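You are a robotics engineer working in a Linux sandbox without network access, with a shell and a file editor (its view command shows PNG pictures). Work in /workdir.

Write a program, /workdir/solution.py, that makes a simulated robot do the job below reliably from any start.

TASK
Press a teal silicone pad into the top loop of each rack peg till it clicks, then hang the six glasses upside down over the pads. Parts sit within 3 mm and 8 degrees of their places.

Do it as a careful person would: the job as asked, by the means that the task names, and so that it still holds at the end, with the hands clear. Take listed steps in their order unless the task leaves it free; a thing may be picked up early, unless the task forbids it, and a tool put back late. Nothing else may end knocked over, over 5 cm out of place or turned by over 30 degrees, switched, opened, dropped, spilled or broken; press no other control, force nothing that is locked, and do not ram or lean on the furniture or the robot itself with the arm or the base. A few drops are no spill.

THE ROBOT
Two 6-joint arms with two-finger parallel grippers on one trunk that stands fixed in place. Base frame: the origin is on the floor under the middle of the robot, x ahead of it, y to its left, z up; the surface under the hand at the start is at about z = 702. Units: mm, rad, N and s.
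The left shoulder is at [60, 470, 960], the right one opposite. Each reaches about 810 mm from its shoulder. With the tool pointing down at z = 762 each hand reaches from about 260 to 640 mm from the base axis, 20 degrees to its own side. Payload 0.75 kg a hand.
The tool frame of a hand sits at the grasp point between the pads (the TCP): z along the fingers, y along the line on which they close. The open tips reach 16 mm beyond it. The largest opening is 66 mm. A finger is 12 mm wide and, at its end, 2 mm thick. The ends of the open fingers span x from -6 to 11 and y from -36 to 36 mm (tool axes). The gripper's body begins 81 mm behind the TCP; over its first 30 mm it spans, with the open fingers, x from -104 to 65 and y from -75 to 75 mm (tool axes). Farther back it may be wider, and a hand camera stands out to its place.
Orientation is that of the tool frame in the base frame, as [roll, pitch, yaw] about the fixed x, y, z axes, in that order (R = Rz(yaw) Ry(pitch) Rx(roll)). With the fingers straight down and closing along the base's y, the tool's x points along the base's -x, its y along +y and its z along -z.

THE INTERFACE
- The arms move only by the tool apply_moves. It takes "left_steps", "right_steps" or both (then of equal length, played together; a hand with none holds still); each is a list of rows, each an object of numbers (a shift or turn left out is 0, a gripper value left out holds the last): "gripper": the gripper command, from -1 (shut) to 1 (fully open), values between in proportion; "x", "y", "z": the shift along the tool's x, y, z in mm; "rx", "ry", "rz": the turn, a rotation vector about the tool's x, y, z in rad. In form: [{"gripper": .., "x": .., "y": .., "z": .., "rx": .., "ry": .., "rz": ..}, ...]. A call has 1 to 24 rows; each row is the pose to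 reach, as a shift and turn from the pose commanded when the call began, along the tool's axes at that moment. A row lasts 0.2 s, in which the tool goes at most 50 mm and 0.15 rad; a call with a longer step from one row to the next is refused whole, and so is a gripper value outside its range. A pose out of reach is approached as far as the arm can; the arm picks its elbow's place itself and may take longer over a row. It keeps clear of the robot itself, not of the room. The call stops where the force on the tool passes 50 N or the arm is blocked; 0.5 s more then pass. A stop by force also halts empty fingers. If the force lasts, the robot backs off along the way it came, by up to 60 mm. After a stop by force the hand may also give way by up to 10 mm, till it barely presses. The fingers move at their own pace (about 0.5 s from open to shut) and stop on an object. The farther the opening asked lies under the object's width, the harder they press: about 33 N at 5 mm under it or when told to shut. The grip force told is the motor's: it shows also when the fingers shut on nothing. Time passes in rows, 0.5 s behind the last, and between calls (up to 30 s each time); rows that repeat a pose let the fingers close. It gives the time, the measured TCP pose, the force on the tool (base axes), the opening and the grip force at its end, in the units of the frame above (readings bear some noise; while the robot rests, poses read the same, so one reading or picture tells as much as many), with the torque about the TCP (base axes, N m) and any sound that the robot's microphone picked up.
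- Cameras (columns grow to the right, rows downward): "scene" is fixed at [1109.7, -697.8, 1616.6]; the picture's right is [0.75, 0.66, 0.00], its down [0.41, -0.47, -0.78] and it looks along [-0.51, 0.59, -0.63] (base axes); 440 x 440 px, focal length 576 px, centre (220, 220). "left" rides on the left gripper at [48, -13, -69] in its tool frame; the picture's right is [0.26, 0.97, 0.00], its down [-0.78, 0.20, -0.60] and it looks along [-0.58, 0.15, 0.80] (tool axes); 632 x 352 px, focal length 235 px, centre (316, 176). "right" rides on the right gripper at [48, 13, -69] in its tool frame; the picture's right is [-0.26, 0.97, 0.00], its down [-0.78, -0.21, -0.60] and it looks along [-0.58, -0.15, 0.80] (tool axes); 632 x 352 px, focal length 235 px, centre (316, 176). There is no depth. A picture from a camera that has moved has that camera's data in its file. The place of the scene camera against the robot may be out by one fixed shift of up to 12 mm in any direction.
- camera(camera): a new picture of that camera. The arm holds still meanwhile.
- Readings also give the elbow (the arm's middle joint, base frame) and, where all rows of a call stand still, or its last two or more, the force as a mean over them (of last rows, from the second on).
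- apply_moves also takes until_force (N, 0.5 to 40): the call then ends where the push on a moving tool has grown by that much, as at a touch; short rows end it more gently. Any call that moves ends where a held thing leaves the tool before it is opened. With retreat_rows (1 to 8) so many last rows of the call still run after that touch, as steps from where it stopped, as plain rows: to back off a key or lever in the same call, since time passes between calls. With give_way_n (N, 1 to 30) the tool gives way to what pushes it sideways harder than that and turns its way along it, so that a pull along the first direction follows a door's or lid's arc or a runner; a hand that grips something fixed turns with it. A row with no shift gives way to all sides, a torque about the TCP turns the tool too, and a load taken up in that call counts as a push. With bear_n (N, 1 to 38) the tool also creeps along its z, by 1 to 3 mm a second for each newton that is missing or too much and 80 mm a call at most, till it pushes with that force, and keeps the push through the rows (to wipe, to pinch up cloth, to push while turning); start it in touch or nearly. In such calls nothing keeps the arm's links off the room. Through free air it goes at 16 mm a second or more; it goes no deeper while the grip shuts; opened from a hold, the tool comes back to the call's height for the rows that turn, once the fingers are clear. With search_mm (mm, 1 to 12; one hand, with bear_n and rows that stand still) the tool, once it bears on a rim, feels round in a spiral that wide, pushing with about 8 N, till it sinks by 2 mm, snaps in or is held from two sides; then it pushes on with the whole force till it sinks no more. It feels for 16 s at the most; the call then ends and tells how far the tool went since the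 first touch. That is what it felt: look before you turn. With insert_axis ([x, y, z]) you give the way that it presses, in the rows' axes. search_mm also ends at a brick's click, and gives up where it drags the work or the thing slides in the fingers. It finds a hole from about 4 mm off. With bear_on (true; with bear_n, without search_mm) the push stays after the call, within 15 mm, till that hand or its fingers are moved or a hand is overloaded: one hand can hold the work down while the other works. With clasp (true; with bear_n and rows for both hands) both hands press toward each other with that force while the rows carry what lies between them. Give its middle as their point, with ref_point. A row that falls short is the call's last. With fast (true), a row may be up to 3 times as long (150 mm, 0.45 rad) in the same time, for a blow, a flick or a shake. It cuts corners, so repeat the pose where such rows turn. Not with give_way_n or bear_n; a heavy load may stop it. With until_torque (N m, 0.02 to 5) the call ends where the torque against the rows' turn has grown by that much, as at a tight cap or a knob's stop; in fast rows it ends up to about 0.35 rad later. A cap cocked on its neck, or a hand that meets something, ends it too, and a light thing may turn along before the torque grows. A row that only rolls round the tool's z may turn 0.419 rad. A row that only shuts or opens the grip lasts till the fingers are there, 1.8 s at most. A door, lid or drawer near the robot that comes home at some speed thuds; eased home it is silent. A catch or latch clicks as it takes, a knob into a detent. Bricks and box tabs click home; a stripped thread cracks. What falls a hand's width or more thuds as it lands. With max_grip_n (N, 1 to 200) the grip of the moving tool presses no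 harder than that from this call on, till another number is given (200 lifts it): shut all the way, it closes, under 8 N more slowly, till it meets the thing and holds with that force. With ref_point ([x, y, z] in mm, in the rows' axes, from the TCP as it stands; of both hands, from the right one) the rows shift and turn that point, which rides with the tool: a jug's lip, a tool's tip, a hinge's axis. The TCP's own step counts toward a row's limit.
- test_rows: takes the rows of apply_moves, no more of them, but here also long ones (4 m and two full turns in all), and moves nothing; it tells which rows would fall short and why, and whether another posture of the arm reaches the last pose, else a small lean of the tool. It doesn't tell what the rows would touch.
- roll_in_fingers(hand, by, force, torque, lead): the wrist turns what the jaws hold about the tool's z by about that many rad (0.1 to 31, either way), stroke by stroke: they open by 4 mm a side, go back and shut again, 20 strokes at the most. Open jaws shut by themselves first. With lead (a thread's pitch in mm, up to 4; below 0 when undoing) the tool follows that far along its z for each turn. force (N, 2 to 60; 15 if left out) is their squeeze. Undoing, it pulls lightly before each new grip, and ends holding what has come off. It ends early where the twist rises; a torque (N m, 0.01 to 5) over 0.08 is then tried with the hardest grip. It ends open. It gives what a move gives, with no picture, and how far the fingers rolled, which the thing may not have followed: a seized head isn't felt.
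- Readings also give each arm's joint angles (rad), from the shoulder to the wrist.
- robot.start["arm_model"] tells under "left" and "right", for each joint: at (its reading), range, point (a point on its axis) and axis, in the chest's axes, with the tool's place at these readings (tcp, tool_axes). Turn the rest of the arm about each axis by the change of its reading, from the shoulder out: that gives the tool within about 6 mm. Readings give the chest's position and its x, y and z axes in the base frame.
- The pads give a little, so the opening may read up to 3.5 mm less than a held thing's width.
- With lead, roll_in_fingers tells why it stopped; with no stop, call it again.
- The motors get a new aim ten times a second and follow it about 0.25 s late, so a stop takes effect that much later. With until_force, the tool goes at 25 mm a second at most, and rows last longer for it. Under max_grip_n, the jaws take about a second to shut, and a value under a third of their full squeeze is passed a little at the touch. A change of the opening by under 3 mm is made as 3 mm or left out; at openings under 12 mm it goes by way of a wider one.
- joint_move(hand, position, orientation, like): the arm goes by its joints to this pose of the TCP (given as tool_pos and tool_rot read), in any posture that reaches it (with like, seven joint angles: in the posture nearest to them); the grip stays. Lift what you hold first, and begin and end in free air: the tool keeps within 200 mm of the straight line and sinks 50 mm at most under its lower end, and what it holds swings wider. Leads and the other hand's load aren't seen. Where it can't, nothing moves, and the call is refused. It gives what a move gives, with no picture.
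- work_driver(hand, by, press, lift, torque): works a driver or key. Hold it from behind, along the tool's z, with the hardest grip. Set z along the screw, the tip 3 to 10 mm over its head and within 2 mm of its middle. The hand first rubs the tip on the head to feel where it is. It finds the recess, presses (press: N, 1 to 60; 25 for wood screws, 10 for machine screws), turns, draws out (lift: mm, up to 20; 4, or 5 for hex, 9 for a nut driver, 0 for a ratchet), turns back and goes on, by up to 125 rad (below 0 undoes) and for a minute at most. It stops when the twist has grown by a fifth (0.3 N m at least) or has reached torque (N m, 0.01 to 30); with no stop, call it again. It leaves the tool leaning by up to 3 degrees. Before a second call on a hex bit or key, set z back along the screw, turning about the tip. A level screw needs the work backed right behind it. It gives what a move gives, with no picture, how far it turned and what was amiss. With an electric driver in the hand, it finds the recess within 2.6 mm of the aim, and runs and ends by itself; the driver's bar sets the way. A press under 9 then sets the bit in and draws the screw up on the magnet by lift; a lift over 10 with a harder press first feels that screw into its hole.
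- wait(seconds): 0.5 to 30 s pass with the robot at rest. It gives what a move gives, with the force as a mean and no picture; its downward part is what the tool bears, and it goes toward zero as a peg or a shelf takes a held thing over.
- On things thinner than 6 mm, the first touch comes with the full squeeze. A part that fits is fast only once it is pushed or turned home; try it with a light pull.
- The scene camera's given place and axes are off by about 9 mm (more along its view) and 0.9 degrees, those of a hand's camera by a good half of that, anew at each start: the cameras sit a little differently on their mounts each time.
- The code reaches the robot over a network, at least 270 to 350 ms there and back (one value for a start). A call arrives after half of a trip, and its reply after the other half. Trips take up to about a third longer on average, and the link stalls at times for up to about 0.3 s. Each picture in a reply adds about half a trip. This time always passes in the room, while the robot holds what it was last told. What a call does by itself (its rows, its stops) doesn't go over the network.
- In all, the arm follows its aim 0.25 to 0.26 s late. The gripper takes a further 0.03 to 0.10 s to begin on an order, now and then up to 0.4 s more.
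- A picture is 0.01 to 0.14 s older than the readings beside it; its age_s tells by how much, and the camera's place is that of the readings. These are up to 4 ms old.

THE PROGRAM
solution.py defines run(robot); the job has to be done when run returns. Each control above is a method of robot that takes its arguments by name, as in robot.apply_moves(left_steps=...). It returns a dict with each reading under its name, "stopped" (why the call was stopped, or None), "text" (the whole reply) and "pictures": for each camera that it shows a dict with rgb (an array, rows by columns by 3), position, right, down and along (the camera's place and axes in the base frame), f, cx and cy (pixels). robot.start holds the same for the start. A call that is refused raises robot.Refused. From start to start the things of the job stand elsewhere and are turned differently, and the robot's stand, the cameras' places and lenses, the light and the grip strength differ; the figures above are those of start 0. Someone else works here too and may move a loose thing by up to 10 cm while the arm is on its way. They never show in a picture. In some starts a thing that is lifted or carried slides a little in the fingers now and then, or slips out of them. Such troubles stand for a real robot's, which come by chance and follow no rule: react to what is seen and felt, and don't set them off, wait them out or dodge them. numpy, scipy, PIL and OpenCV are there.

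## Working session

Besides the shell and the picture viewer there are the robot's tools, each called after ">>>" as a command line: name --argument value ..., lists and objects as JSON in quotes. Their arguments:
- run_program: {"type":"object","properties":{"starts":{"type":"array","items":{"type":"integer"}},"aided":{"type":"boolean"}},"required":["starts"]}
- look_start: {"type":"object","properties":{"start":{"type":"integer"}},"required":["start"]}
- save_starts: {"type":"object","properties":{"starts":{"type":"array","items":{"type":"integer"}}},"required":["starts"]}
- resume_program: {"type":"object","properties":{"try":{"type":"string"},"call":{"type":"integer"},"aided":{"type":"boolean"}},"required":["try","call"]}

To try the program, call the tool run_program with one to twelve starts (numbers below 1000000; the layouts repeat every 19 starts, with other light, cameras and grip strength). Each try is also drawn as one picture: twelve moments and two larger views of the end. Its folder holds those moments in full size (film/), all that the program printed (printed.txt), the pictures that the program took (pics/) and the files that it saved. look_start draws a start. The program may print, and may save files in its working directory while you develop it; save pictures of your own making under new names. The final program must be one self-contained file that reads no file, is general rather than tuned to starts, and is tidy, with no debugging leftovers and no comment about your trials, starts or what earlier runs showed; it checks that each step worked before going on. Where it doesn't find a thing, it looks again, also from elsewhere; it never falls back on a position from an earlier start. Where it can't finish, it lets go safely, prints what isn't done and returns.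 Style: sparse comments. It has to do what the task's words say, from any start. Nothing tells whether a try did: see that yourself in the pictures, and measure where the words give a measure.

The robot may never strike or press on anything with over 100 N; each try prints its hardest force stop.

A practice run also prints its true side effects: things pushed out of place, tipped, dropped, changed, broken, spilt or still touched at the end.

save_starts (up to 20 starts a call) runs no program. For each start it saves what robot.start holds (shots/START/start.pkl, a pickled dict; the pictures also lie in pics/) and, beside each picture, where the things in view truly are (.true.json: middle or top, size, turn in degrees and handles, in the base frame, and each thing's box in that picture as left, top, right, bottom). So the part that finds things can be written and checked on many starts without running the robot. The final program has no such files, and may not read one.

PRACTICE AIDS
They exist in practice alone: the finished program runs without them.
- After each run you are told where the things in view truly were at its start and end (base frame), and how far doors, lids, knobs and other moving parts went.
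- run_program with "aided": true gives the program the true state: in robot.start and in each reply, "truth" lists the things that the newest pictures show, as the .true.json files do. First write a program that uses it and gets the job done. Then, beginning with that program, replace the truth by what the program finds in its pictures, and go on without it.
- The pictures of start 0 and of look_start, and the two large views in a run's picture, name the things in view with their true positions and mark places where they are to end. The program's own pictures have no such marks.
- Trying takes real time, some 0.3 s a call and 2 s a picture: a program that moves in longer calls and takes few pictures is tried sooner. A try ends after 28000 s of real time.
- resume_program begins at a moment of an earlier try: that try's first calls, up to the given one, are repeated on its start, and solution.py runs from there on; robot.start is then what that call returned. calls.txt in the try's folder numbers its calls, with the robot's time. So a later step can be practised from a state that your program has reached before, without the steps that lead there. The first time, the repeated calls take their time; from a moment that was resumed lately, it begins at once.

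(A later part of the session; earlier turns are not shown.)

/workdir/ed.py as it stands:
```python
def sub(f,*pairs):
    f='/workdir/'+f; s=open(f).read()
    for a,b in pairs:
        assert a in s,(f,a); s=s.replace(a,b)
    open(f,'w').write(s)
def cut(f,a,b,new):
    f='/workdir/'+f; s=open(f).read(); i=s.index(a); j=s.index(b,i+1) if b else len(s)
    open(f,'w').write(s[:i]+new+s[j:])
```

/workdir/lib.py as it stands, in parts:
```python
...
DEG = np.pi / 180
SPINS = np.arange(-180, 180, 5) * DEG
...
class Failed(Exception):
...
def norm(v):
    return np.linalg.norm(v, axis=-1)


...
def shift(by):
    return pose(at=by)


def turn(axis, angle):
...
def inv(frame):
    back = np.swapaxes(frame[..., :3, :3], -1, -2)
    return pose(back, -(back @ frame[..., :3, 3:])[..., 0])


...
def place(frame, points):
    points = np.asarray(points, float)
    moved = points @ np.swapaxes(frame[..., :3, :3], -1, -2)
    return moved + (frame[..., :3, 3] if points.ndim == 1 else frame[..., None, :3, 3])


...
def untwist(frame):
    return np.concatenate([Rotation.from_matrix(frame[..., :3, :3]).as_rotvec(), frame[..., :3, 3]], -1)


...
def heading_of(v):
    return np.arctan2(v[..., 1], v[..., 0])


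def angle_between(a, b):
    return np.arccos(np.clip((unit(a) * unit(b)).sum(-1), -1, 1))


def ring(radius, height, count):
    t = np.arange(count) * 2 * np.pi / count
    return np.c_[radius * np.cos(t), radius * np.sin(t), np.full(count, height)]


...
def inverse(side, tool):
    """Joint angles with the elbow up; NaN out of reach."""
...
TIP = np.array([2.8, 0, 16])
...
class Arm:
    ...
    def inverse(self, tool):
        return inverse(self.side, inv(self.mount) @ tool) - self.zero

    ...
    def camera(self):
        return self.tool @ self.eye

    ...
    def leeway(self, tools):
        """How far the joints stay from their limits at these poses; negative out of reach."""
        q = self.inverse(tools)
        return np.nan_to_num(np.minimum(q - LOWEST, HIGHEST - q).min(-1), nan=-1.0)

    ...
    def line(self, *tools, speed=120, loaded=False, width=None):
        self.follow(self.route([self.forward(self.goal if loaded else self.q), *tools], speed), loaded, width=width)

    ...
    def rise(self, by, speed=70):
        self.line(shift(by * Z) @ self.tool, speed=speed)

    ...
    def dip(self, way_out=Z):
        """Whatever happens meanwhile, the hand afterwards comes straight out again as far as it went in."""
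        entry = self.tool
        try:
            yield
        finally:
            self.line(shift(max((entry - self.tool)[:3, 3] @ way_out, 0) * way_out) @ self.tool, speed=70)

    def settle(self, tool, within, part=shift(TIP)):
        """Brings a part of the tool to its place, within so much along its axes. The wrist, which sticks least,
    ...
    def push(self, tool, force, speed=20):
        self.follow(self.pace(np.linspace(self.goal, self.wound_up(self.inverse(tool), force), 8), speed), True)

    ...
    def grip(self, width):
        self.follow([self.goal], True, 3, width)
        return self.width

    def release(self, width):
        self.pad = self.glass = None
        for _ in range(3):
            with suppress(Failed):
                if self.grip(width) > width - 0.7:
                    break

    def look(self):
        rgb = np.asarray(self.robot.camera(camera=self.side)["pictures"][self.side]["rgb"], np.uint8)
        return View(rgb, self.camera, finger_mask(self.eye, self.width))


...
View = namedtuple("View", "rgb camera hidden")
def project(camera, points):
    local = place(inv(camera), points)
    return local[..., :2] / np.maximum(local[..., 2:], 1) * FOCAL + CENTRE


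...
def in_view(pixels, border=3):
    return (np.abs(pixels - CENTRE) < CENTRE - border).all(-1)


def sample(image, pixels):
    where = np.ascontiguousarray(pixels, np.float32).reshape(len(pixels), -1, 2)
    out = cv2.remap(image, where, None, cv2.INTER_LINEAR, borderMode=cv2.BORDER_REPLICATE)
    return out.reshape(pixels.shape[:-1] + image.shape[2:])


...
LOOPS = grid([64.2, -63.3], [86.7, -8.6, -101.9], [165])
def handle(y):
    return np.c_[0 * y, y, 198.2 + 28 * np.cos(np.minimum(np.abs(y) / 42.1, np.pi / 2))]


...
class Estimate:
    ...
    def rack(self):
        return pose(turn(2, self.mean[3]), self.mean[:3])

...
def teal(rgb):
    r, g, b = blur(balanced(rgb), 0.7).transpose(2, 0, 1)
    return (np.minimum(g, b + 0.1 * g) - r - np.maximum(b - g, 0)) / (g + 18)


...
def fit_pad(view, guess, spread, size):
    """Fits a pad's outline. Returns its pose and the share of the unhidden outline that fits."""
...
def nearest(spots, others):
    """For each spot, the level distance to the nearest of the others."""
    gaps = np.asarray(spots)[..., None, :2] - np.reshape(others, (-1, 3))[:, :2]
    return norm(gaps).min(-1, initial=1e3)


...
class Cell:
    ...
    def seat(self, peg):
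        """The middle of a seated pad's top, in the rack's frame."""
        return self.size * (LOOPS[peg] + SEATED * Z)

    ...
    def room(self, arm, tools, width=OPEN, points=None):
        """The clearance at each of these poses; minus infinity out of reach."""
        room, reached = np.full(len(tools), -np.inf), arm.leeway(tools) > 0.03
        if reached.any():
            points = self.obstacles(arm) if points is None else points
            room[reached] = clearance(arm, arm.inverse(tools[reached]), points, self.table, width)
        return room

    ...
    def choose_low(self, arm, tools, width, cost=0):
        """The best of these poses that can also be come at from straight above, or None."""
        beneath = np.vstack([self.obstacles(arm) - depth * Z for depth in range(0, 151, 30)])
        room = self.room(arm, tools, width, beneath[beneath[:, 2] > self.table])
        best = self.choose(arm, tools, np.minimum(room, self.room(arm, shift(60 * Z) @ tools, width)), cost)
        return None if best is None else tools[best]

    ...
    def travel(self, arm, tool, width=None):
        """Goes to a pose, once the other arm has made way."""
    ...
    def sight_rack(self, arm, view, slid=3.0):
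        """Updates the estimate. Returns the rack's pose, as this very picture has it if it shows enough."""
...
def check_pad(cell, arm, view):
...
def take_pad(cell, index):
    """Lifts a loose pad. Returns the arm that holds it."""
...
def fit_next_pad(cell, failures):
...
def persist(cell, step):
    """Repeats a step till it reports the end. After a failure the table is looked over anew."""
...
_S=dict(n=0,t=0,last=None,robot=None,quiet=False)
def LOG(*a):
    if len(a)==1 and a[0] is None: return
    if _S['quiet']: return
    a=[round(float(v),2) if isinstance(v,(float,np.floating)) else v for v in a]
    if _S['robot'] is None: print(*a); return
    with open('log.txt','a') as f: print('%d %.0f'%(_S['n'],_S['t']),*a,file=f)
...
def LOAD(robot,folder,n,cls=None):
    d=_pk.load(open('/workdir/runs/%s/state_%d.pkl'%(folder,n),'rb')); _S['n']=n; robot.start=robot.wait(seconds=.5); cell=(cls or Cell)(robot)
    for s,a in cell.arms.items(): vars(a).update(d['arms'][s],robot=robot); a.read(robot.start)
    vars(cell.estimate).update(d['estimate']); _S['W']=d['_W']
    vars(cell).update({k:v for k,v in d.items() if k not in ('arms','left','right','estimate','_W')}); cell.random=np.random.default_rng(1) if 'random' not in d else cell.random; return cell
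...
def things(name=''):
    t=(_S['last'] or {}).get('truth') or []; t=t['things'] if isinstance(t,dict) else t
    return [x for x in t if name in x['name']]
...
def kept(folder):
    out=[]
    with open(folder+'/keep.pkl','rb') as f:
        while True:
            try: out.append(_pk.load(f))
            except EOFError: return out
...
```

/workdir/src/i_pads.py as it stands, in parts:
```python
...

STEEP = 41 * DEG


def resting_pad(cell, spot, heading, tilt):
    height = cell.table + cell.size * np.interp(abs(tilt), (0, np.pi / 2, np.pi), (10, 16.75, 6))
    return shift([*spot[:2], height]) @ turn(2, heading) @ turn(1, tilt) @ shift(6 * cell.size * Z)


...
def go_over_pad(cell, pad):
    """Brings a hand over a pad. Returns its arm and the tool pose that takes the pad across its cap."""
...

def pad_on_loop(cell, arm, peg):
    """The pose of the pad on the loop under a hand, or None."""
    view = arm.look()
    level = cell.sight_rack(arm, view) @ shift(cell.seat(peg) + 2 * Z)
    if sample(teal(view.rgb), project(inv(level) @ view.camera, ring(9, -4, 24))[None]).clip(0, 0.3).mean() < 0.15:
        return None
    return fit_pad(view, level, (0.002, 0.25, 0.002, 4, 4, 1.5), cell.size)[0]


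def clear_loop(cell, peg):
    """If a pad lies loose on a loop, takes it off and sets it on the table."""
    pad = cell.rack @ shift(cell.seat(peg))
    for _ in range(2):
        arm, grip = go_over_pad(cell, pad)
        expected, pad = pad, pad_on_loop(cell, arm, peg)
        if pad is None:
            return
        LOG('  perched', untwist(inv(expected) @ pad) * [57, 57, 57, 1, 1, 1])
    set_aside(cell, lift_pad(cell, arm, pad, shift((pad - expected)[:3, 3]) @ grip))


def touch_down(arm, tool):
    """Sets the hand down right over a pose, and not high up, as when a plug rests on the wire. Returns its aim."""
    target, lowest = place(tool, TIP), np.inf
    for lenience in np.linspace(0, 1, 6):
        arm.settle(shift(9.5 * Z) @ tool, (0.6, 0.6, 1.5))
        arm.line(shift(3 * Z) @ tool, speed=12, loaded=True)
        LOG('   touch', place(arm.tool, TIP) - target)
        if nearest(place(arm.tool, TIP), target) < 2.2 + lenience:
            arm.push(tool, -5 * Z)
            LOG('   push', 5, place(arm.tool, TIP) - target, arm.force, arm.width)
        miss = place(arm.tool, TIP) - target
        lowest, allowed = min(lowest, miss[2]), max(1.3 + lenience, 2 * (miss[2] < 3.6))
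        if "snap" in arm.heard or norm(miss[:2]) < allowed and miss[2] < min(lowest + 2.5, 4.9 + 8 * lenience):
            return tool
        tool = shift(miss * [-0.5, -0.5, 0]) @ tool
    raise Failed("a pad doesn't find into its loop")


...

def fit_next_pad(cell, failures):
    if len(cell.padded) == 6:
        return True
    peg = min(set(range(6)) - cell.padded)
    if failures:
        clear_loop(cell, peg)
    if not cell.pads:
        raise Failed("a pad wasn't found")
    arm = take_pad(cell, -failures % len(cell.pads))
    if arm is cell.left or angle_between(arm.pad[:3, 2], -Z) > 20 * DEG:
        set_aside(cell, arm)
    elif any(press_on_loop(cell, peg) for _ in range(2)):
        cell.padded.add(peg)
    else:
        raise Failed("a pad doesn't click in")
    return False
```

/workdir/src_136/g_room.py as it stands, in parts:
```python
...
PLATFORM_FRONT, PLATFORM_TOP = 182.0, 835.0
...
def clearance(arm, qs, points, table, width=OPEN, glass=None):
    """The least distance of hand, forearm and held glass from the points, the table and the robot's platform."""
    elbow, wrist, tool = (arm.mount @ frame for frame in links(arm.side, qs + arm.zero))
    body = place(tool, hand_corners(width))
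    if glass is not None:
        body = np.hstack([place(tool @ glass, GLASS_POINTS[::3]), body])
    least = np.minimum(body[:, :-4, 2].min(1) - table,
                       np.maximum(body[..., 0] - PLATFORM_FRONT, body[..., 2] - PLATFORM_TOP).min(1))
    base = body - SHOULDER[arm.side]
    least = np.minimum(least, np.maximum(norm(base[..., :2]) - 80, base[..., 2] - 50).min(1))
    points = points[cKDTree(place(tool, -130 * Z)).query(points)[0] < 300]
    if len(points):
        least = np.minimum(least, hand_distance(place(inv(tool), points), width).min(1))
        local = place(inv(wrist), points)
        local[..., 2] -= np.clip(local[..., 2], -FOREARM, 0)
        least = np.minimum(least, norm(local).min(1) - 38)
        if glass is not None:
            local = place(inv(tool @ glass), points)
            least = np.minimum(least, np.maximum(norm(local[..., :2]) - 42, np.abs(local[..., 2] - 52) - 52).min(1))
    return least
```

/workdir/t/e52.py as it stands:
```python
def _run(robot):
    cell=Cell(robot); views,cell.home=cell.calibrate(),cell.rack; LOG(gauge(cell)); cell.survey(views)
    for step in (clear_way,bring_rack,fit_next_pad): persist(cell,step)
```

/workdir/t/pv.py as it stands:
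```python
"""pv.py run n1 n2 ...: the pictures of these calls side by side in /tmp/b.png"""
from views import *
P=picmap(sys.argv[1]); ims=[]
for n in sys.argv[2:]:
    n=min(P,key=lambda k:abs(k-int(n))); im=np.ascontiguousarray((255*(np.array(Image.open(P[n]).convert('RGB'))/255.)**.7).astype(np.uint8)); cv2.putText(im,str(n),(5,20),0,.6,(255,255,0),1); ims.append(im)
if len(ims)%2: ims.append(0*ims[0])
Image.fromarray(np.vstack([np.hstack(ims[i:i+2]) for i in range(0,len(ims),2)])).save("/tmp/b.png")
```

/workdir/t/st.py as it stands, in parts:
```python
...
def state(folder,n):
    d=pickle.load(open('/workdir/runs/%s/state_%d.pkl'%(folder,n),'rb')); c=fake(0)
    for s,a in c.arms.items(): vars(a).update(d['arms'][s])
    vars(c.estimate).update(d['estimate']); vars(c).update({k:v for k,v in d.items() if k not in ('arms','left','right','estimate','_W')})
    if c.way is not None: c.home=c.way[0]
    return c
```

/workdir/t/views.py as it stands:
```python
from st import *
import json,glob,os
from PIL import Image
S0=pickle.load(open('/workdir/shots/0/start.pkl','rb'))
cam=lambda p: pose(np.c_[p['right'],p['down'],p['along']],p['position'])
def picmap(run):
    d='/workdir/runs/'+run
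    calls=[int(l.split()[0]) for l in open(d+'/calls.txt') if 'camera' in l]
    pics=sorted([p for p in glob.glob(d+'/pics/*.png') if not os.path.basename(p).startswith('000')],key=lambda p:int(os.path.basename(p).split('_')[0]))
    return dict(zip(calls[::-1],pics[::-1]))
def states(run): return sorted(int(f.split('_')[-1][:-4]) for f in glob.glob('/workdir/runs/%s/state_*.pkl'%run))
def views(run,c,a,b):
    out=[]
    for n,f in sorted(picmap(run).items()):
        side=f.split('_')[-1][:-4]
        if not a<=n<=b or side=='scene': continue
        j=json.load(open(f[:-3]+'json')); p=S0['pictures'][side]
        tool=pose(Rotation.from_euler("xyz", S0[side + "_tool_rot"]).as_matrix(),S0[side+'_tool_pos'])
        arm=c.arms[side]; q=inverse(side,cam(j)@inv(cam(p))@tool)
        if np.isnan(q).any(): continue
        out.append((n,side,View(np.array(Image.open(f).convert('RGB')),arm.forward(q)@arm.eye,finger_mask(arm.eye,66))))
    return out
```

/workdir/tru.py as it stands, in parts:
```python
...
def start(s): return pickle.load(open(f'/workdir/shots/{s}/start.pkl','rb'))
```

```bash
cd /workdir && ls runs/137_start121 runs/137_start125 runs/137_start124 | tr '\n' ' '; cat > t/e53.py <<'E'
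RUN,N,PEG='137_start121',190,5
def _lay(cell,arm,peg,rack):
    view=arm.look(); level=rack@shift(cell.seat(peg)+2*Z)
    seen,q=fit_pad(view,level,(0.1,0.25,0.002,4,4,1.5),cell.size)
    t=min(things('silicone'),key=lambda t:norm(place(_S['W'],t['centre'])-level[:3,3]))
    return seen,q,(untwist(inv(level)@seen)*[57,57,57,1,1,1])[[0,1,3,4,5]].round(1),t['centre'],t['tilt']
def _run(robot):
    cell=LOAD(robot,RUN,N); arm=cell.right; peg=PEG; sg=np.sign(LOOPS[peg,0])
    trials=[(v,x) for x in (1,1.5,0.5,0,-.5,2.2,-1,1,0.5,0) for v in (1,0)]
    while trials and cell.pads:
        take_pad(cell,0)
        tools = shift(cell.seat(peg)) @ turn(2, SPINS) @ inv(arm.pad)
        tool = cell.choose_low(arm, cell.rack @ tools, 44, 150 * np.maximum(np.abs(tools[:, 1, 1]), 0.6))
        seated=inv(cell.rack)@tool@arm.pad
        cell.travel(arm, shift(60 * Z) @ tool, 44)
        while trials:
            v,x=trials.pop(0)
            arm.line(shift(14 * Z) @ tool, speed=60)
            view=arm.look(); held=check_pad(cell,arm,view); rack=cell.sight_rack(arm,view)
            mid=rack@seated@inv(held); aim=rack@shift(x*sg*X)@seated@inv(held)
            rel=lambda: ((place(arm.tool,TIP)-place(mid,TIP))@rack[:3,:3]*[sg,1,1]).round(1)
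            arm.heard=''
            arm.settle(shift(9.5 * Z) @ aim, (0.6, 0.6, 1.5)); arm.line(shift(3 * Z) @ aim, speed=12, loaded=True)
            arm.push(aim,-16*Z); a=rel()
            arm.push(arm.tool,-(2,7)[v]*Z); b=rel()
            if v: arm.grip(arm.width+3.5); c=rel(); L1=_lay(cell,arm,peg,rack); LOG('T cage',arm.width,c,L1[1:])
            arm.release(44); c=rel(); L=_lay(cell,arm,peg,rack)
            LOG('T',v,x,a,b,c,L[1:],arm.heard)
            if 'snap' in arm.heard: return
            if L[3][2]<800:
                arm.rise(60); break
            arm.settle(shift((L[0]-mid@held)[:3,3])@mid,(.9,1.8,.9)); arm.grip(0); arm.pad=held
E
python build.py t/e53.py
```

```text
runs/137_start121: calls.txt film film.png keep.pkl log.txt pics printed.txt solution.py state_113.pkl state_126.pkl state_138.pkl state_164.pkl state_190.pkl state_214.pkl state_236.pkl state_300.pkl state_335.pkl state_361.pkl state_394.pkl state_426.pkl state_458.pkl state_490.pkl state_522.pkl state_554.pkl state_84.pkl state_98.pkl  runs/137_start124: calls.txt film film.png keep.pkl log.txt pics printed.txt solution.py state_115.pkl state_129.pkl state_142.pkl state_167.pkl state_189.pkl state_209.pkl state_230.pkl state_239.pkl state_275.pkl state_332.pkl state_367.pkl state_387.pkl state_425.pkl state_463.pkl state_501.pkl state_539.pkl state_57.pkl state_577.pkl state_72.pkl state_84.pkl state_99.pkl  runs/137_start125: calls.txt film film.png keep.pkl log.txt pics printed.txt solution.py state_102.pkl state_115.pkl state_128.pkl state_142.pkl state_156.pkl state_172.pkl state_193.pkl state_218.pkl state_278.pkl state_315.pkl state_364.pkl state_412.pkl state_463.pkl state_499.pkl state_75.pkl state_89.pkl 
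```

>>> resume_program --try "137_start121" --call 190 --aided true

```text
start 121: the program ran to its end; ended at 684 s after 156 calls; force stops 0; side effects: drip tray was pushed out of place; picture: runs/138_start121/film.png
truly, at the start (base frame, mm): embossed glass middle [473.0, 445.0, 747.0], turned 47.0 degrees; embossed glass middle [676.0, 390.0, 747.0], turned -178.0 degrees; embossed glass middle [382.0, 210.0, 747.0], turned 95.0 degrees; embossed glass middle [612.0, 133.0, 747.0], turned 13.0 degrees; embossed glass middle [651.0, 253.0, 747.0], turned 76.0 degrees; embossed glass middle [533.0, 236.0, 747.0], turned 7.0 degrees; silicone pad middle [541.0, -317.0, 703.0], turned 0.0 degrees; silicone pad middle [436.0, -158.0, 703.0], turned 127.0 degrees; silicone pad middle [285.0, -168.0, 703.0], turned -75.0 degrees; silicone pad middle [459.0, -297.0, 703.0], turned -115.0 degrees; silicone pad middle [443.0, -237.0, 703.0], turned -88.0 degrees; silicone pad middle [550.0, -384.0, 703.0], turned -99.0 degrees; glass rack middle [578.0, -60.0, 810.0], turned -83.0 degrees; drip tray middle [578.0, -60.0, 703.0], turned -83.0 degrees
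truly, at the end (base frame, mm): embossed glass middle [473.0, 445.0, 747.0], turned 47.0 degrees; embossed glass middle [676.0, 390.0, 747.0], turned -178.0 degrees; embossed glass middle [382.0, 210.0, 747.0], turned 95.0 degrees; embossed glass middle [612.0, 133.0, 747.0], turned 13.0 degrees; embossed glass middle [651.0, 253.0, 747.0], turned 76.0 degrees; embossed glass middle [533.0, 236.0, 747.0], turned 7.0 degrees; silicone pad middle [541.0, -317.0, 703.0], turned 0.0 degrees; silicone pad middle [268.0, -188.0, 865.0], turned 159.0 degrees; silicone pad middle [258.0, -327.0, 703.0], turned -136.0 degrees; silicone pad middle [257.0, -74.0, 703.0], turned -74.0 degrees; silicone pad middle [257.0, -8.0, 703.0], turned -78.0 degrees; silicone pad middle [550.0, -384.0, 703.0], turned -99.0 degrees; glass rack middle [386.0, -165.0, 810.0], turned -137.0 degrees; drip tray middle [387.0, -165.0, 703.0], turned -137.0 degrees; folded paper middle [591.0, -360.0, 701.0], its own corners [[587.0, -297.0, 708.0], [589.0, -423.0, 695.0], [596.0, -423.0, 695.0], [592.0, -297.0, 708.0]], 100% lying open
truly, parts that move: tea box flap turns from 0 (shut) to 160 (open) degrees: 119.5 at the start, 119.5 to 119.5 on the way, 119.5 at the end
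```

```bash
cd /workdir; ./L 138 | grep -v "held\|settle" | cut -c1-170
```

```text
/workdir/runs/138_start121
193 431 pad right [290.49 -381.37 712.36] [0.09 0.2 0.21] 1.0 lean 15.0 
197 437 between [-0.09 0.21 1.06] 1.0
198 440 gripped 31.8
209 461 T cage 36.5 [1.1 4.6 1.7] (np.float64(0.8648648648648649), ([2.2, -2.8, -1.7, 1.5, 1.9]), [275.0, -187.0, 866.0], 0)
211 463 T 1 1 [1.1 1.4 2.2] [0.8 2.7 2.1] [1.2 4.5 1.7] (np.float64(0.8837209302325582), ([1.4, -1.8, -1.5, 1.5, 2. ]), [275.0, -187.0, 866.0], 0) 
226 489 T 0 1 [1.2 1.2 3.1] [1.2 1. 3.3] [1. 0.9 3.3] (np.float64(0.9130434782608695), ([0.8, -1.1, -1. , 0.7, 2. ]), [275.0, -185.0, 866.0], 0) 
236 505 T cage 36.5 [1.6 3.6 3.4] (np.float64(0.8823529411764706), ([3.2, -2.3, -2.2, 2.9, 1.3]), [277.0, -183.0, 866.0], 0)
238 508 T 1 1.5 [1.7 2.6 3.5] [1.8 3.6 3.7] [1.6 3.8 3.4] (np.float64(0.9130434782608695), ([1.6, -1.6, -2.1, 3.1, 1.6]), [277.0, -183.0, 866.0], 0) 
248 524 T 0 1.5 [2.6 1.4 3.7] [2.6 2. 4.2] [2.7 2.6 4. ] (np.float64(0.9111111111111111), ([1.4, -1.2, -2.9, 1.8, 1.9]), [275.0, -183.0, 866.0], 0) 
259 542 T cage 36.5 [1.5 3.8 3.5] (np.float64(0.972972972972973), ([1.9, -2.2, -1.3, 0.9, 2.4]), [275.0, -183.0, 866.0], 0)
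261 545 T 1 0.5 [1. 1.2 3.7] [1.1 1.4 3.9] [2.1 3.8 3.6] (np.float64(0.9302325581395349), ([1.6, -1.9, -1.3, 1. , 2.4]), [275.0, -183.0, 866.0], 0) 
273 564 T 0 0.5 [1.4 1.9 4. ] [1.5 2.2 4.3] [1.7 2.1 4.3] (np.float64(0.9333333333333333), ([0.7, -2.1, -1.6, 1.7, 2.4]), [274.0, -184.0, 866.0], 0) 
283 582 T cage 36.5 [-0.5 2.9 4.2] (np.float64(0.8823529411764706), ([3.2, -2.4, -0.3, 2.1, 2.1]), [276.0, -183.0, 866.0], 0)
285 584 T 1 0 [0. 1.9 4. ] [-0.2 2.7 4.4] [0.1 2.6 4.4] (np.float64(0.9347826086956522), ([1.7, -2.3, -0.1, 2.3, 2.3]), [276.0, -183.0, 866.0], 0) 
295 601 T 0 0 [-0.1 1.9 3.8] [-0.1 1.7 4.2] [-0.2 1.7 4.2] (np.float64(0.9347826086956522), ([0.8, -1.6, -0. , 1.5, 2.1]), [277.0, -184.0, 866.0], 0) 
306 619 T cage 36.5 [-1.3 1.7 3.3] (np.float64(0.8888888888888888), ([1.2, -2.4, 0.4, -0.5, 2. ]), [277.0, -186.0, 866.0], 0)
308 621 T 1 -0.5 [-1. 0.3 3.5] [-1.1 0.7 3.8] [-1.6 1.7 3.2] (np.float64(0.9111111111111111), ([0.4, -1.5, 0.6, -0.4, 2.1]), [277.0, -186.0, 866.0], 0) 
323 645 T 0 -0.5 [-0. -0. 3.5] [0. -0.2 3.6] [0.5 0.1 3.5] (np.float64(0.9545454545454546), ([1.6, -2. , -0.5, -0.6, 1.7]), [275.0, -188.0, 866.0], 0) 
333 662 T cage 36.5 [2.7 1.9 4.1] (np.float64(0.9117647058823529), ([3. , -3. , -3.3, 1. , 2.1]), [272.0, -187.0, 866.0], 0)
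335 664 T 1 2.2 [2.5 0.5 4.1] [2.6 1.7 4.2] [3. 1.9 4.1] (np.float64(0.9318181818181818), ([1.5, -2.2, -3.1, 1.1, 2.3]), [272.0, -187.0, 866.0], 0) 
343 679 ! None snap
346 683 T 0 2.2 [3.1 0.6 2.7] [3.2 0.5 2.7] [3.1 0.4 2.8] (np.float64(0.9545454545454546), ([1.4, -1.1, -3.4, 0.1, 1.3]), [268.0, -188.0, 865.0], 0) snap
```

```bash
cd /workdir && cat > t/e54.py <<'E'
RUN,N,PEG='137_start121',361,5
def _run(robot):
    cell=LOAD(robot,RUN,N); arm=cell.right; peg=PEG
    view=arm.look(); rack=cell.sight_rack(arm,view); level=rack@shift(cell.seat(peg)+2*Z)
    seen,q=fit_pad(view,level,(0.25,0.25,0.002,4,4,3),cell.size)
    LOG(q,(untwist(inv(level)@seen)*[57,57,57,1,1,1]),arm.width,place(inv(level)@arm.tool,TIP),[(t['centre'],t['tilt'],t['yaw']) for t in things('silicone')+things('glass rack')])
    arm.goal=arm.q
    arm.grip(arm.width+3.5); view=arm.look()
    seen,q=fit_pad(view,level,(0.25,0.25,0.002,4,4,3),cell.size)
    LOG(q,(untwist(inv(level)@seen)*[57,57,57,1,1,1]),arm.width,place(inv(level)@arm.tool,TIP),[(t['centre'],t['tilt'],t['yaw']) for t in things('silicone')+things('glass rack')])
E
python build.py t/e54.py
```

```text
(no output)
```

>>> resume_program --try "137_start121" --call 391 --aided true

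```text
start 121: the program ran to its end; ended at 820 s after 4 calls; force stops 0; side effects: drip tray was pushed out of place; peg pad is still touched; picture: runs/139_start121/film.png
truly, at the start (base frame, mm): embossed glass middle [473.0, 445.0, 747.0], turned 47.0 degrees; embossed glass middle [676.0, 390.0, 747.0], turned -178.0 degrees; embossed glass middle [382.0, 210.0, 747.0], turned 95.0 degrees; embossed glass middle [612.0, 133.0, 747.0], turned 13.0 degrees; embossed glass middle [651.0, 253.0, 747.0], turned 76.0 degrees; embossed glass middle [533.0, 236.0, 747.0], turned 7.0 degrees; silicone pad middle [541.0, -317.0, 703.0], turned 0.0 degrees; silicone pad middle [436.0, -158.0, 703.0], turned 127.0 degrees; silicone pad middle [285.0, -168.0, 703.0], turned -75.0 degrees; silicone pad middle [459.0, -297.0, 703.0], turned -115.0 degrees; silicone pad middle [443.0, -237.0, 703.0], turned -88.0 degrees; silicone pad middle [550.0, -384.0, 703.0], turned -99.0 degrees; glass rack middle [578.0, -60.0, 810.0], turned -83.0 degrees; drip tray middle [578.0, -60.0, 703.0], turned -83.0 degrees
truly, at the end (base frame, mm): embossed glass middle [473.0, 445.0, 747.0], turned 47.0 degrees; embossed glass middle [676.0, 390.0, 747.0], turned -178.0 degrees; embossed glass middle [382.0, 210.0, 747.0], turned 95.0 degrees; embossed glass middle [612.0, 133.0, 747.0], turned 13.0 degrees; embossed glass middle [651.0, 253.0, 747.0], turned 76.0 degrees; embossed glass middle [533.0, 236.0, 747.0], turned 7.0 degrees; silicone pad middle [355.0, -281.0, 865.0], turned 55.0 degrees; silicone pad middle [494.0, -154.0, 865.0], turned 33.0 degrees; silicone pad middle [424.0, -218.0, 865.0], turned -110.0 degrees; silicone pad middle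 [338.0, -124.0, 865.0], turned -40.0 degrees; silicone pad middle [408.0, -60.0, 865.0], turned -72.0 degrees; silicone pad middle [273.0, -183.0, 867.0], turned -61.0 degrees; glass rack middle [388.0, -165.0, 810.0], turned -138.0 degrees; drip tray middle [387.0, -166.0, 703.0], turned -138.0 degrees; folded paper middle [591.0, -360.0, 701.0], its own corners [[587.0, -297.0, 708.0], [589.0, -423.0, 695.0], [596.0, -423.0, 695.0], [592.0, -297.0, 708.0]], 100% lying open
```

```bash
cd /workdir; cat runs/139*/log.txt; ls runs/139*/pics; python -c "
from PIL import Image; import glob,numpy as np
f=sorted(glob.glob('runs/139*/pics/*right.png'))[-2:]
Image.fromarray(np.hstack([np.array(Image.open(p).convert('RGB').crop((160,40,480,280)).resize((640,480),3)) for p in f])).save('/tmp/b.png')"
```

```text
363 817 sight right 115 [ 0.08 -0.27  0.54] [1.3  1.2  1.12] 0.71
363 817 0.84 [24.05  4.67  0.   -0.46  0.05  1.63] 32.5 [ -0.73   3.98 -10.75] [([356.0, -282.0, 865.0], 0, 55.0), ([495.0, -154.0, 865.0], 0, 34.0), ([425.0, -219.0, 865.0], 0, -109.0), ([338.0, -124.0, 865.0], 0, -40.0), ([408.0, -60.0, 865.0], 0, -72.0), ([272.0, -184.0, 868.0], 19, -56.0), ([388.0, -165.0, 810.0], 0, -137.0)]
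365 819 0.91 [31.3  10.46 -0.    0.98  0.52 -0.03] 35.5 [ -0.35   4.06 -10.76] [([355.0, -281.0, 865.0], 0, 55.0), ([494.0, -154.0, 865.0], 0, 33.0), ([424.0, -218.0, 865.0], 0, -110.0), ([338.0, -124.0, 865.0], 0, -40.0), ([408.0, -60.0, 865.0], 0, -72.0), ([273.0, -183.0, 867.0], 35, -61.0), ([388.0, -165.0, 810.0], 0, -138.0)]
446_right.json
446_right.png
448_right.json
448_right.png
```

View /tmp/b.png

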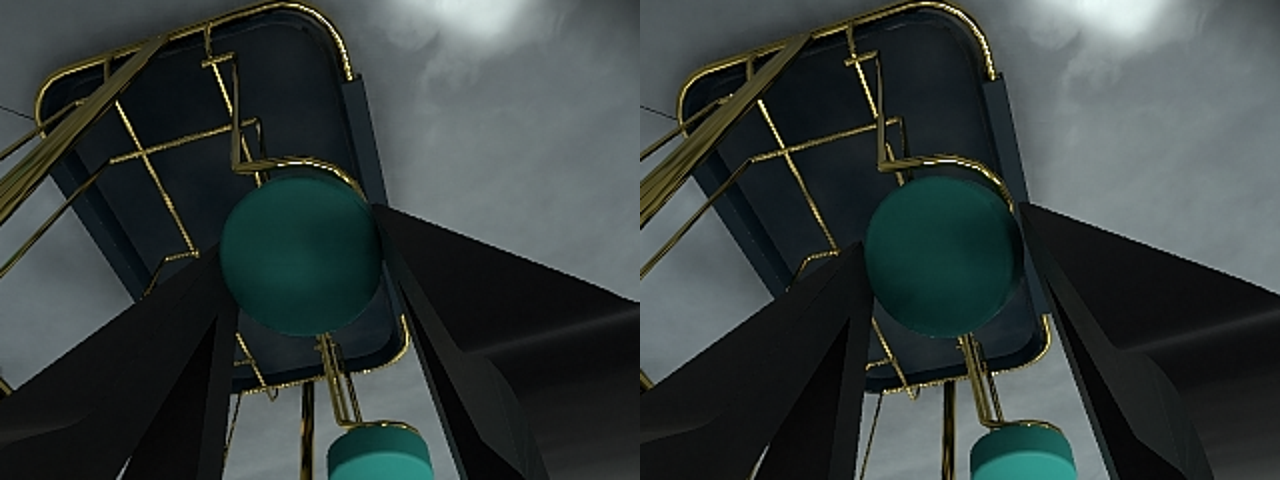

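```bash
cd /workdir/t && cat st.py | head -20; cat > o86.py <<'E'
from views import *
run='137_start121'
c=state(run,361) if 'state' in globals() else None
arm=c.right
K=[k for k in kept('/workdir/runs/'+run) if k['tag']=='held' and k['n']==372][0]
def setq(view): arm.q=arm.inverse(view.camera@inv(arm.eye))
v=View(*K['view']); setq(v); arm.width=32.5
r0=c.sight_rack(arm,v); seat=r0@shift(c.seat(5))
print('pre: tip',place(inv(seat)@arm.tool,TIP),'pad',(inv(seat)@K['seen'])[:3,3])
for n,side,w in views('139_start121',c,0,999):
    setq(w); print(n,'tip in old rack',place(inv(seat)@arm.tool,TIP)); r=c.sight_rack(arm,w); print(' new seat',(inv(seat)@r@shift(c.seat(5)))[:3,3])
E
python o86.py
```

```text
import sys; sys.path.insert(0,'/workdir'); sys.path.insert(0,'/workdir/t')
from o14 import *
def state(folder,n):
    d=pickle.load(open('/workdir/runs/%s/state_%d.pkl'%(folder,n),'rb')); c=fake(0)
    for s,a in c.arms.items(): vars(a).update(d['arms'][s])
    vars(c.estimate).update(d['estimate']); vars(c).update({k:v for k,v in d.items() if k not in ('arms','left','right','estimate','_W')})
    if c.way is not None: c.home=c.way[0]
    return c
pre: tip [-2.29  1.61  4.5 ] pad [-2.63 -0.2  14.91]
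393 tip in old rack [-0.49  1.48 -8.63]
 new seat [ 0.25 -2.51  0.16]
395 tip in old rack [ 0.09  1.57 -8.6 ]
 new seat [-0.42 -2.46  0.08]
```

```bash
cd /workdir/t && cat > o87.py <<'E'
from views import *
run='137_start124'; c=state(run,275); out=[]
for n,side,v in views(run,c,228,275):
    u=project(v.camera,np.array([[181,-14,716.]]))[0]
    if in_view(u[None],15)[0]: out.append(n); print(n,side,u.round(),v.camera[:3,3].round())
os.system('python pv.py %s %s'%(run,' '.join(map(str,out[-4:]))))
E
python o87.py; sed -n 1,54p ../src/h_cell.py; sed -n 59,72p ../src/h_cell.py
```

```text
243 right [329.  28.] [ 261.  -47. 1091.]
246 left [204.  92.] [ 266.  129. 1090.]
249 right [450. 150.] [ 271. -231. 1087.]
260 left [122. 169.] [ 269.  321. 1091.]
263 right [603.  80.] [ 269. -430. 1091.]
# ---- The work cell: what stands where, and how the arms get about in it

def view_poses(arm, eye, target):
    """Tool poses with the camera at eye and the target in the part of the picture that the fingers leave free."""
    return frame_along(unit(np.subtract(target, eye)), eye) @ turn(2, SPINS) @ turn(0, -0.34) @ inv(arm.eye)


def off_rack(racks, spots):
    """How far spots on the table lie outside the rack's base."""
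    return norm(np.maximum(np.abs(place(inv(racks), spots)[..., :2]) - (55, 100), 0)) - 32


def nearest(spots, others):
    """For each spot, the level distance to the nearest of the others."""
    gaps = np.asarray(spots)[..., None, :2] - np.reshape(others, (-1, 3))[:, :2]
    return norm(gaps).min(-1, initial=1e3)


def opens_up(gaps, path, slope, enough):
    """Whether a gap is wide enough all along a path; it may narrow toward both ends."""
    wanted = np.minimum(gaps[0] + slope * norm(path - path[0]), gaps[-1] + slope * norm(path - path[-1]))
    return (gaps > np.minimum(wanted - 15 * slope, enough)).all()


def balance(arm, path, slack):
    """Turns the wrist along a path, so that the weight of a held glass doesn't swivel it between the fingers."""
    wrists = arm.forward(path) @ shift(-HAND * Z)
    swing = wrists[:, :3, :3] @ unit(np.cross(Y, arm.glass[:3, 2]))
    slope = np.arcsin(swing[:, 2])
    allowed = np.maximum(np.linspace(*np.abs(slope[[0, -1]]), len(path)), slack)
    turns = Rotation.from_rotvec(unit(np.cross(Z, swing)) * (slope - np.clip(slope, -allowed, allowed))[:, None])
    return arm.inverse(pose(turns.as_matrix() @ wrists[:, :3, :3], wrists[:, :3, 3]) @ shift(HAND * Z))


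def rest_pose(arm):
    s = MIRROR[arm.side]
    return pose(aim(s * 20 * DEG, 80 * DEG), (330, -s * 380, 1080))


class Cell:
    def __init__(self, robot):
        self.arms = {side: Arm(robot, side) for side in SIDES}
        self.left, self.right = self.arms.values()
        self.estimate = Estimate(self.arms)
        self.pads, self.glasses, self.fallen = [], [], []
        self.padded, self.hung = set(), {}  # pegs with a pad; pegs with a glass, and by how much it is off
        self.at_work = self.home = self.way = None
        self.regrips, self.random = 0, np.random.default_rng(1)
        self.drift = np.array([1.0, 0.1, 0])  # what makes up for a glass's shift as the fingers let go of it

    rack = property(lambda self: self.estimate.rack)
    table = property(lambda self: self.estimate.table)
    size = property(lambda self: self.estimate.size)

    def hanging(self, peg):
        """A hung glass's pose, with its x toward the handle: a hand that comes askew would hook under that."""
        return shift(self.seat(peg) + self.size * GLASS_BASE * Z) @ turn(int(LOOPS[peg, 0] > 0), np.pi)

    def obstacles(self, arm, but=None):
        pad, glass = pad_points(self.size)[:48:6], self.size * GLASS_POINTS
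        fixed = [self.size * RACK_POINTS] + [self.seat(peg) + pad for peg in self.padded]
        fixed += [place(self.hanging(peg), glass) for peg in self.hung if peg != but]
        other = self.left if arm is self.right else self.right
        hand = [hand_corners(other.width)] + ([] if other.glass is None else [place(other.glass, glass)])
        stays_at = rest_pose(other) if self.at_work == other.side else other.tool
        return np.vstack([place(self.rack, np.vstack(fixed)), place(stays_at, np.vstack(hand))]
                         + [spot + pad for spot in self.pads] + [spot + glass for spot in self.glasses]
                         + [place(lying, glass) for lying in self.fallen])
```

View /tmp/b.png

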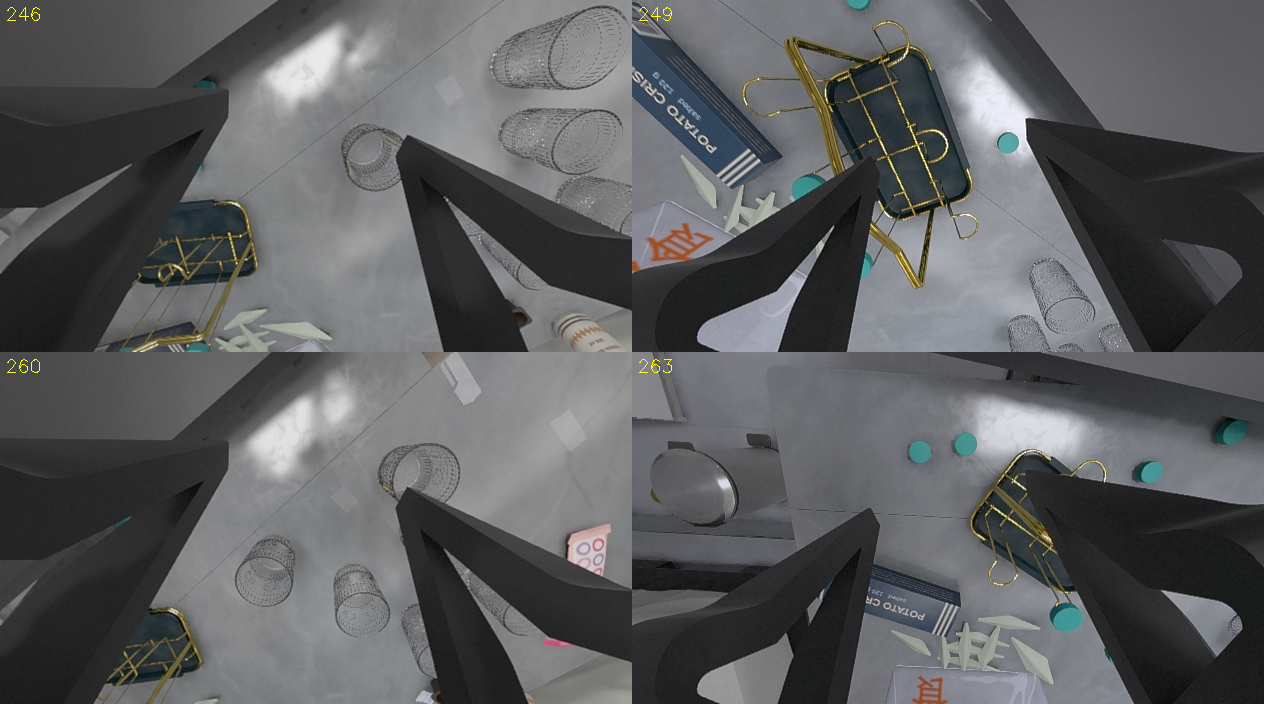

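```bash
cd /workdir/t && cat > o88.py <<'E'
from views import *
np.set_printoptions(precision=0,suppress=True,linewidth=200)
A=[]
for d in sorted(glob.glob('/workdir/runs/13[267]_*'))[::1]:
    R=[]
    for k in [k for k in kept(d) if k['tag']=='held' and k['seen'][2,3]>850][:7]:
        v=View(*k['view']); seen,q=fit_pad(v,k['seen'],(0.002,0.25,0.002,2.5,0.7,1.5),k['size'])
        R.append(untwist(inv(k['seen'])@seen)[1]*57)
    print(d[-12:],np.array(R)); A+=R
print(np.mean(A),np.std(A))
E
time python o88.py; grep -n "def frame_along" -A8 ../src/a_geometry.py;  grep -n "def search" -A16 ../src/*.py
```

```text
132_start128 [-4. -5. -1. -4. -0. -3.]
132_start129 [-2. -4. -4. -3. -4.  1.]
132_start130 [-5. -6. -3. -5. -2. -3.]
132_start131 [-5. -2.  3. -4.  1. -2.]
132_start132 [-7. -6. -5. -1.  7. -1.]
132_start133 [-5. -5. -4. -6. -3. -0.]
132_start134 [-5.  5. -3. -3. -1. -0.]
132_start135 [-4. -6. -4. -1. -1.  0.]
132_start136 [-3. -7. -3. -6. -1.  4.]
132_start139 [-8. -8. -6. -6.  4. -1.]
136_start127 [-5. -6. -4. -4.  5. -1.]
136_start131 [-5. -2.  4. -5. -2.  6.]
136_start137 [ -3.  -0.   4.  -3.  -6. -14.   6.]
136_start138 [-4. -3. -2. -6. -4. -2.]
136_start139 [ -3.  -7.  -5. -10.   3.  -2.]
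136_start140 [-5.  2. -6. -2. -6.  6.]
136_start141 [-5. -4. -3.  4. -2. -3.]
136_start142 [-6.  1. -1. -3. -3. -3.]
137_start121 [-3. -1. -3. -1. -1. -3.]
137_start124 [-2. -4. -4. -3.  3.]
137_start125 [ 0. -4.]
137_start127 [-4. -8.  0. -2.  1.  2.]
137_start131 [-5. -2.  1. -3. -1.  8.]
137_start133 [-5. -3. -4. -5. -1. -1.]
137_start137 [-3. -9.  6.  1. -2. -3.]
137_start140 [ 7. -6. -4. -4.  2. -3. -1.]
-2.3573585038675406 3.5494648516945495
84:def frame_along(axis, at):
85-    side = unit(np.cross(Y if abs(axis[1]) < 0.9 else X, axis))
86-    return pose(np.c_[side, np.cross(axis, side), axis], at)
87-
88-
89-def heading_of(v):
90-    return np.arctan2(v[..., 1], v[..., 0])
91-
92-
../src/c_image.py:57:def search(scorers, spread, count=1500):
../src/c_image.py-58-    """Cross-entropy search about zero, one round for each scorer."""
../src/c_image.py-59-    random = np.random.default_rng(0)
../src/c_image.py-60-    mean, cov = np.zeros(len(spread)), spread if np.ndim(spread) == 2 else np.diag(np.square(spread))
../src/c_image.py-61-    for score in scorers:
../src/c_image.py-62-        tried = random.multivariate_normal(mean, cov, count)
../src/c_image.py-63-        best = tried[np.argsort(-score(tried))[:count // 20]]
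../src/c_image.py-64-        mean, cov = best.mean(0), 1.4 * np.cov(best.T)
../src/c_image.py-65-    return best[0]
../src/c_image.py-66-
../src/c_image.py-67-
../src/c_image.py-68-# ---- The camera's place on the hand, from the fingers' edges
../src/c_image.py-69-
../src/c_image.py-70-def finger_edges(width):
../src/c_image.py-71-    points, tangents = [], []
../src/c_image.py-72-    for s in (-1, 1):
../src/c_image.py-73-        for start, way, steps in (((7.77, width / 2 + 1.97, 16), (-0.203, -0.437, 1), -np.linspace(2, 26, 12)),
real	0m7.064s
user	0m4.747s
sys	0m2.475s
```

```bash
cd /workdir && cat ed.py && python - <<'E'
from ed import *
cut('src/i_pads.py','def pad_on_loop','def clear_loop','''def pad_on_loop(cell, arm, peg):
    """The pose of the pad on the loop under a hand, or None, and whether it lies flat and safely there."""
    view = arm.look()
    level = cell.sight_rack(arm, view) @ shift(cell.seat(peg) + 2 * Z)
    if sample(teal(view.rgb), project(inv(level) @ view.camera, ring(9, -4, 24))[None]).clip(0, 0.3).mean() < 0.15:
        return None, False
    tipped = level @ shift(-12 * Z) @ turn(1, -0.6 * closed_side(peg)[0]) @ shift(12 * Z)
    fits = [fit_pad(view, guess, (0.15, 0.2, 0.002, 4, 4, 1.5), cell.size) for guess in (level, tipped)]
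    pad = fits[int(fits[1][1] > fits[0][1] + 0.15)][0]
    off = (inv(level) @ pad)[:3, 3]
    LOG('  lies', untwist(inv(level) @ pad) * [57, 57, 57, 1, 1, 1], [round(float(f[1]), 2) for f in fits], [t['tilt'] for t in things('silicone') if norm(place(_S['W'], t['centre']) - level[:3, 3]) < 30])
    return pad, angle_between(pad[:3, 2], Z) < 15 * DEG and norm(off[:2]) < 3.2 and off @ closed_side(peg) > -1.2


''')
sub('src/i_pads.py',('expected, pad = pad, pad_on_loop(cell, arm, peg)','expected, pad = pad, pad_on_loop(cell, arm, peg)[0]'),
 ('def pad_on_loop','def closed_side(peg):\n    return np.sign(LOOPS[peg, 0]) * X\n\n\ndef pad_on_loop'),
 ('STEEP = 41 * DEG\n','STEEP = 41 * DEG\nUNDER_TIPS = shift(TIP) @ turn(1, np.pi)\n'))
cut('src/i_pads.py','def touch_down','def fit_next_pad','''def touch_down(cell, arm, tool, seated):
    """Sets the held pad, or else the fingertips, on the middle of a loop. Returns the pose to press toward.
    Each try begins with a look, since a touch may shift the rack."""
    lead = np.zeros(3)
    for aside, above in ((1.7, 6.2), (1.9, 6.5), (2.1, 7), (2.4, 9)):
        arm.line(shift(14 * Z) @ tool, speed=60)
        view = arm.look()
        held = UNDER_TIPS if arm.pad is None else check_pad(cell, arm, view)
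        tool = cell.sight_rack(arm, view) @ seated @ inv(held)
        aimed = shift(lead) @ tool
        arm.settle(shift(9.5 * Z) @ aimed, (0.6, 0.6, 1.5))
        arm.line(shift(3 * Z) @ aimed, speed=12, loaded=True)
        LOG('   touch', place(arm.tool, TIP) - place(tool, TIP))
        if nearest(place(arm.tool, TIP), place(tool, TIP)) < aside + 0.7:
            arm.push(aimed, -5 * Z)
            LOG('   push', 5, place(arm.tool, TIP) - place(tool, TIP), arm.force, arm.width)
        miss = place(arm.tool, TIP) - place(tool, TIP)
        if "snap" in arm.heard or norm(miss[:2]) < aside and miss[2] < above:
            return aimed
        lead -= miss * [0.5, 0.5, 0]
    raise Failed("a pad doesn't find into its loop")


def push_home(arm, tool):
    """Presses harder and harder till there is a click or the fingers have slid far, and tells whether it clicked."""
    lowest = min(place(arm.tool, TIP)[2] - 3.5, place(tool, TIP)[2])
    with suppress(Failed):
        for force in (12, 19, 26, 33, 39):
            if "snap" in arm.heard or place(arm.tool, TIP)[2] < lowest:
                break
            arm.push(tool, -force * Z)
            LOG('   push', force, place(arm.tool, TIP) - place(tool, TIP), arm.force, arm.width)
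    with suppress(Failed):
        arm.push(arm.tool, -2 * Z)
    return "snap" in arm.heard


def try_letting_go(cell, arm, peg):
    """A pad that hasn't clicked must lie safely, also with the jaws ajar, before it is let go."""
    if pad_on_loop(cell, arm, peg)[1]:
        arm.grip(arm.width + 3.5)
        if pad_on_loop(cell, arm, peg)[1]:
            return
        arm.grip(0)
    raise Failed("a pad sits askew on its loop")


def press_on_loop(cell, peg):
    """Presses the pad in the right hand into a peg's loop or, with the fingertips, the pad that lies there.
    Tells whether it clicked. Lest the pad tip toward the loop's open side, the jaws close across the handle."""
    arm = cell.right
    held, width = (UNDER_TIPS, 14) if arm.pad is None else (arm.pad, 44)
    tools = shift(cell.seat(peg) + 0.9 * closed_side(peg)) @ turn(2, SPINS) @ inv(held)
    tool = cell.choose_low(arm, cell.rack @ tools, width, 150 * np.maximum(np.abs(tools[:, 1, 1]), 0.6))
    if tool is None:
        raise Failed("a peg is out of reach")
    LOG('press', peg, width, heading_of((inv(cell.rack) @ tool)[:3, 1]) / DEG, cell.room(arm, tool[None], width), arm.leeway(tool))
    cell.travel(arm, shift(60 * Z) @ tool, width)
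    arm.heard = ""
    with arm.dip():
        clicked = push_home(arm, touch_down(cell, arm, tool, inv(cell.rack) @ tool @ held))
        if not clicked and arm.pad is not None:
            try_letting_go(cell, arm, peg)
        arm.release(width)
    if not clicked and not pad_on_loop(cell, arm, peg)[1]:
        raise Failed("a pad doesn't stay in its loop")
    return clicked


''')
sub('src/g_room.py',("""    least = np.minimum(body[:, :-4, 2].min(1) - table,
                       np.maximum(body[..., 0] - PLATFORM_FRONT, body[..., 2] - PLATFORM_TOP).min(1))
""","""    x, _, z = body[:, :-4].T
    least = np.minimum(z - table, np.maximum(x - PLATFORM_FRONT, z - PLATFORM_TOP)).min(0)
"""))
E
python build.py t/e52.py; cd t; cat > o89.py <<'E'
from views import *
c=state('137_start124',275); print(c.pads)
c.pads=[p for p in c.pads if p[0]>200]
c.travel=lambda *a,**k:None
for x in (181,172,165,158):
  for y in (-14,-70,-330,-400,30):
    try: arm,g=go_over_pad(c,resting_pad(c,np.array([x,y,0.]),0,0)); print(x,y,arm.side,g[:3,2],c.room(arm,g[None],52))
    except Failed as e: print(x,y,e)
E
python o89.py
```

```text
def sub(f,*pairs):
    f='/workdir/'+f; s=open(f).read()
    for a,b in pairs:
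        assert a in s,(f,a); s=s.replace(a,b)
    open(f,'w').write(s)
def cut(f,a,b,new):
    f='/workdir/'+f; s=open(f).read(); i=s.index(a); j=s.index(b,i+1) if b else len(s)
    open(f,'w').write(s[:i]+new+s[j:])
[array([ 269.13, -403.42,  716.3 ]), array([ 257.48, -106.95,  716.3 ]), array([ 292.16, -469.8 ,  716.3 ])]
181 -14 right [-0.66  0.   -0.75] [7.46]
181 -70 right [-0.65 -0.11 -0.75] [3.17]
181 -330 a pad lies where no hand can get at it
181 -400 right [-0.66  0.   -0.75] [7.46]
181 30 right [-0.65  0.11 -0.75] [3.17]
172 -14 a pad lies where no hand can get at it
172 -70 a pad lies where no hand can get at it
172 -330 a pad lies where no hand can get at it
172 -400 a pad lies where no hand can get at it
172 30 a pad lies where no hand can get at it
165 -14 a pad lies where no hand can get at it
165 -70 a pad lies where no hand can get at it
165 -330 a pad lies where no hand can get at it
165 -400 a pad lies where no hand can get at it
165 30 a pad lies where no hand can get at it
158 -14 a pad lies where no hand can get at it
158 -70 a pad lies where no hand can get at it
158 -330 a pad lies where no hand can get at it
158 -400 a pad lies where no hand can get at it
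158 30 a pad lies where no hand can get at it
```

```bash
cd /workdir && cat > t/e55.py <<'E'
def _run(robot):
    run,n=min((('137_start124',275,584),('137_start125',278,585)),key=lambda k:norm(_pk.load(open('/workdir/runs/%s/state_%d.pkl'%k[:2],'rb'))['arms']['right']['q']-np.delete(robot.start['right_joint angles'],2)))[:2] if 'right_joint angles' in robot.start else (None,None)
    if run is None:
        robot.start=robot.wait(seconds=.5); return _run(robot)
    cell=LOAD(robot,run,n); k=len(cell.padded); first=[1]
    def step(cell,failures):
        if first: first.pop(); raise Failed('begin')
        if '124' in run: cell.pads.sort(key=lambda p:-p[0])
        fit_next_pad(cell,failures); return len(cell.padded)>k
    persist(cell,step)
E
python build.py t/e55.py
```

```text
(no output)
```

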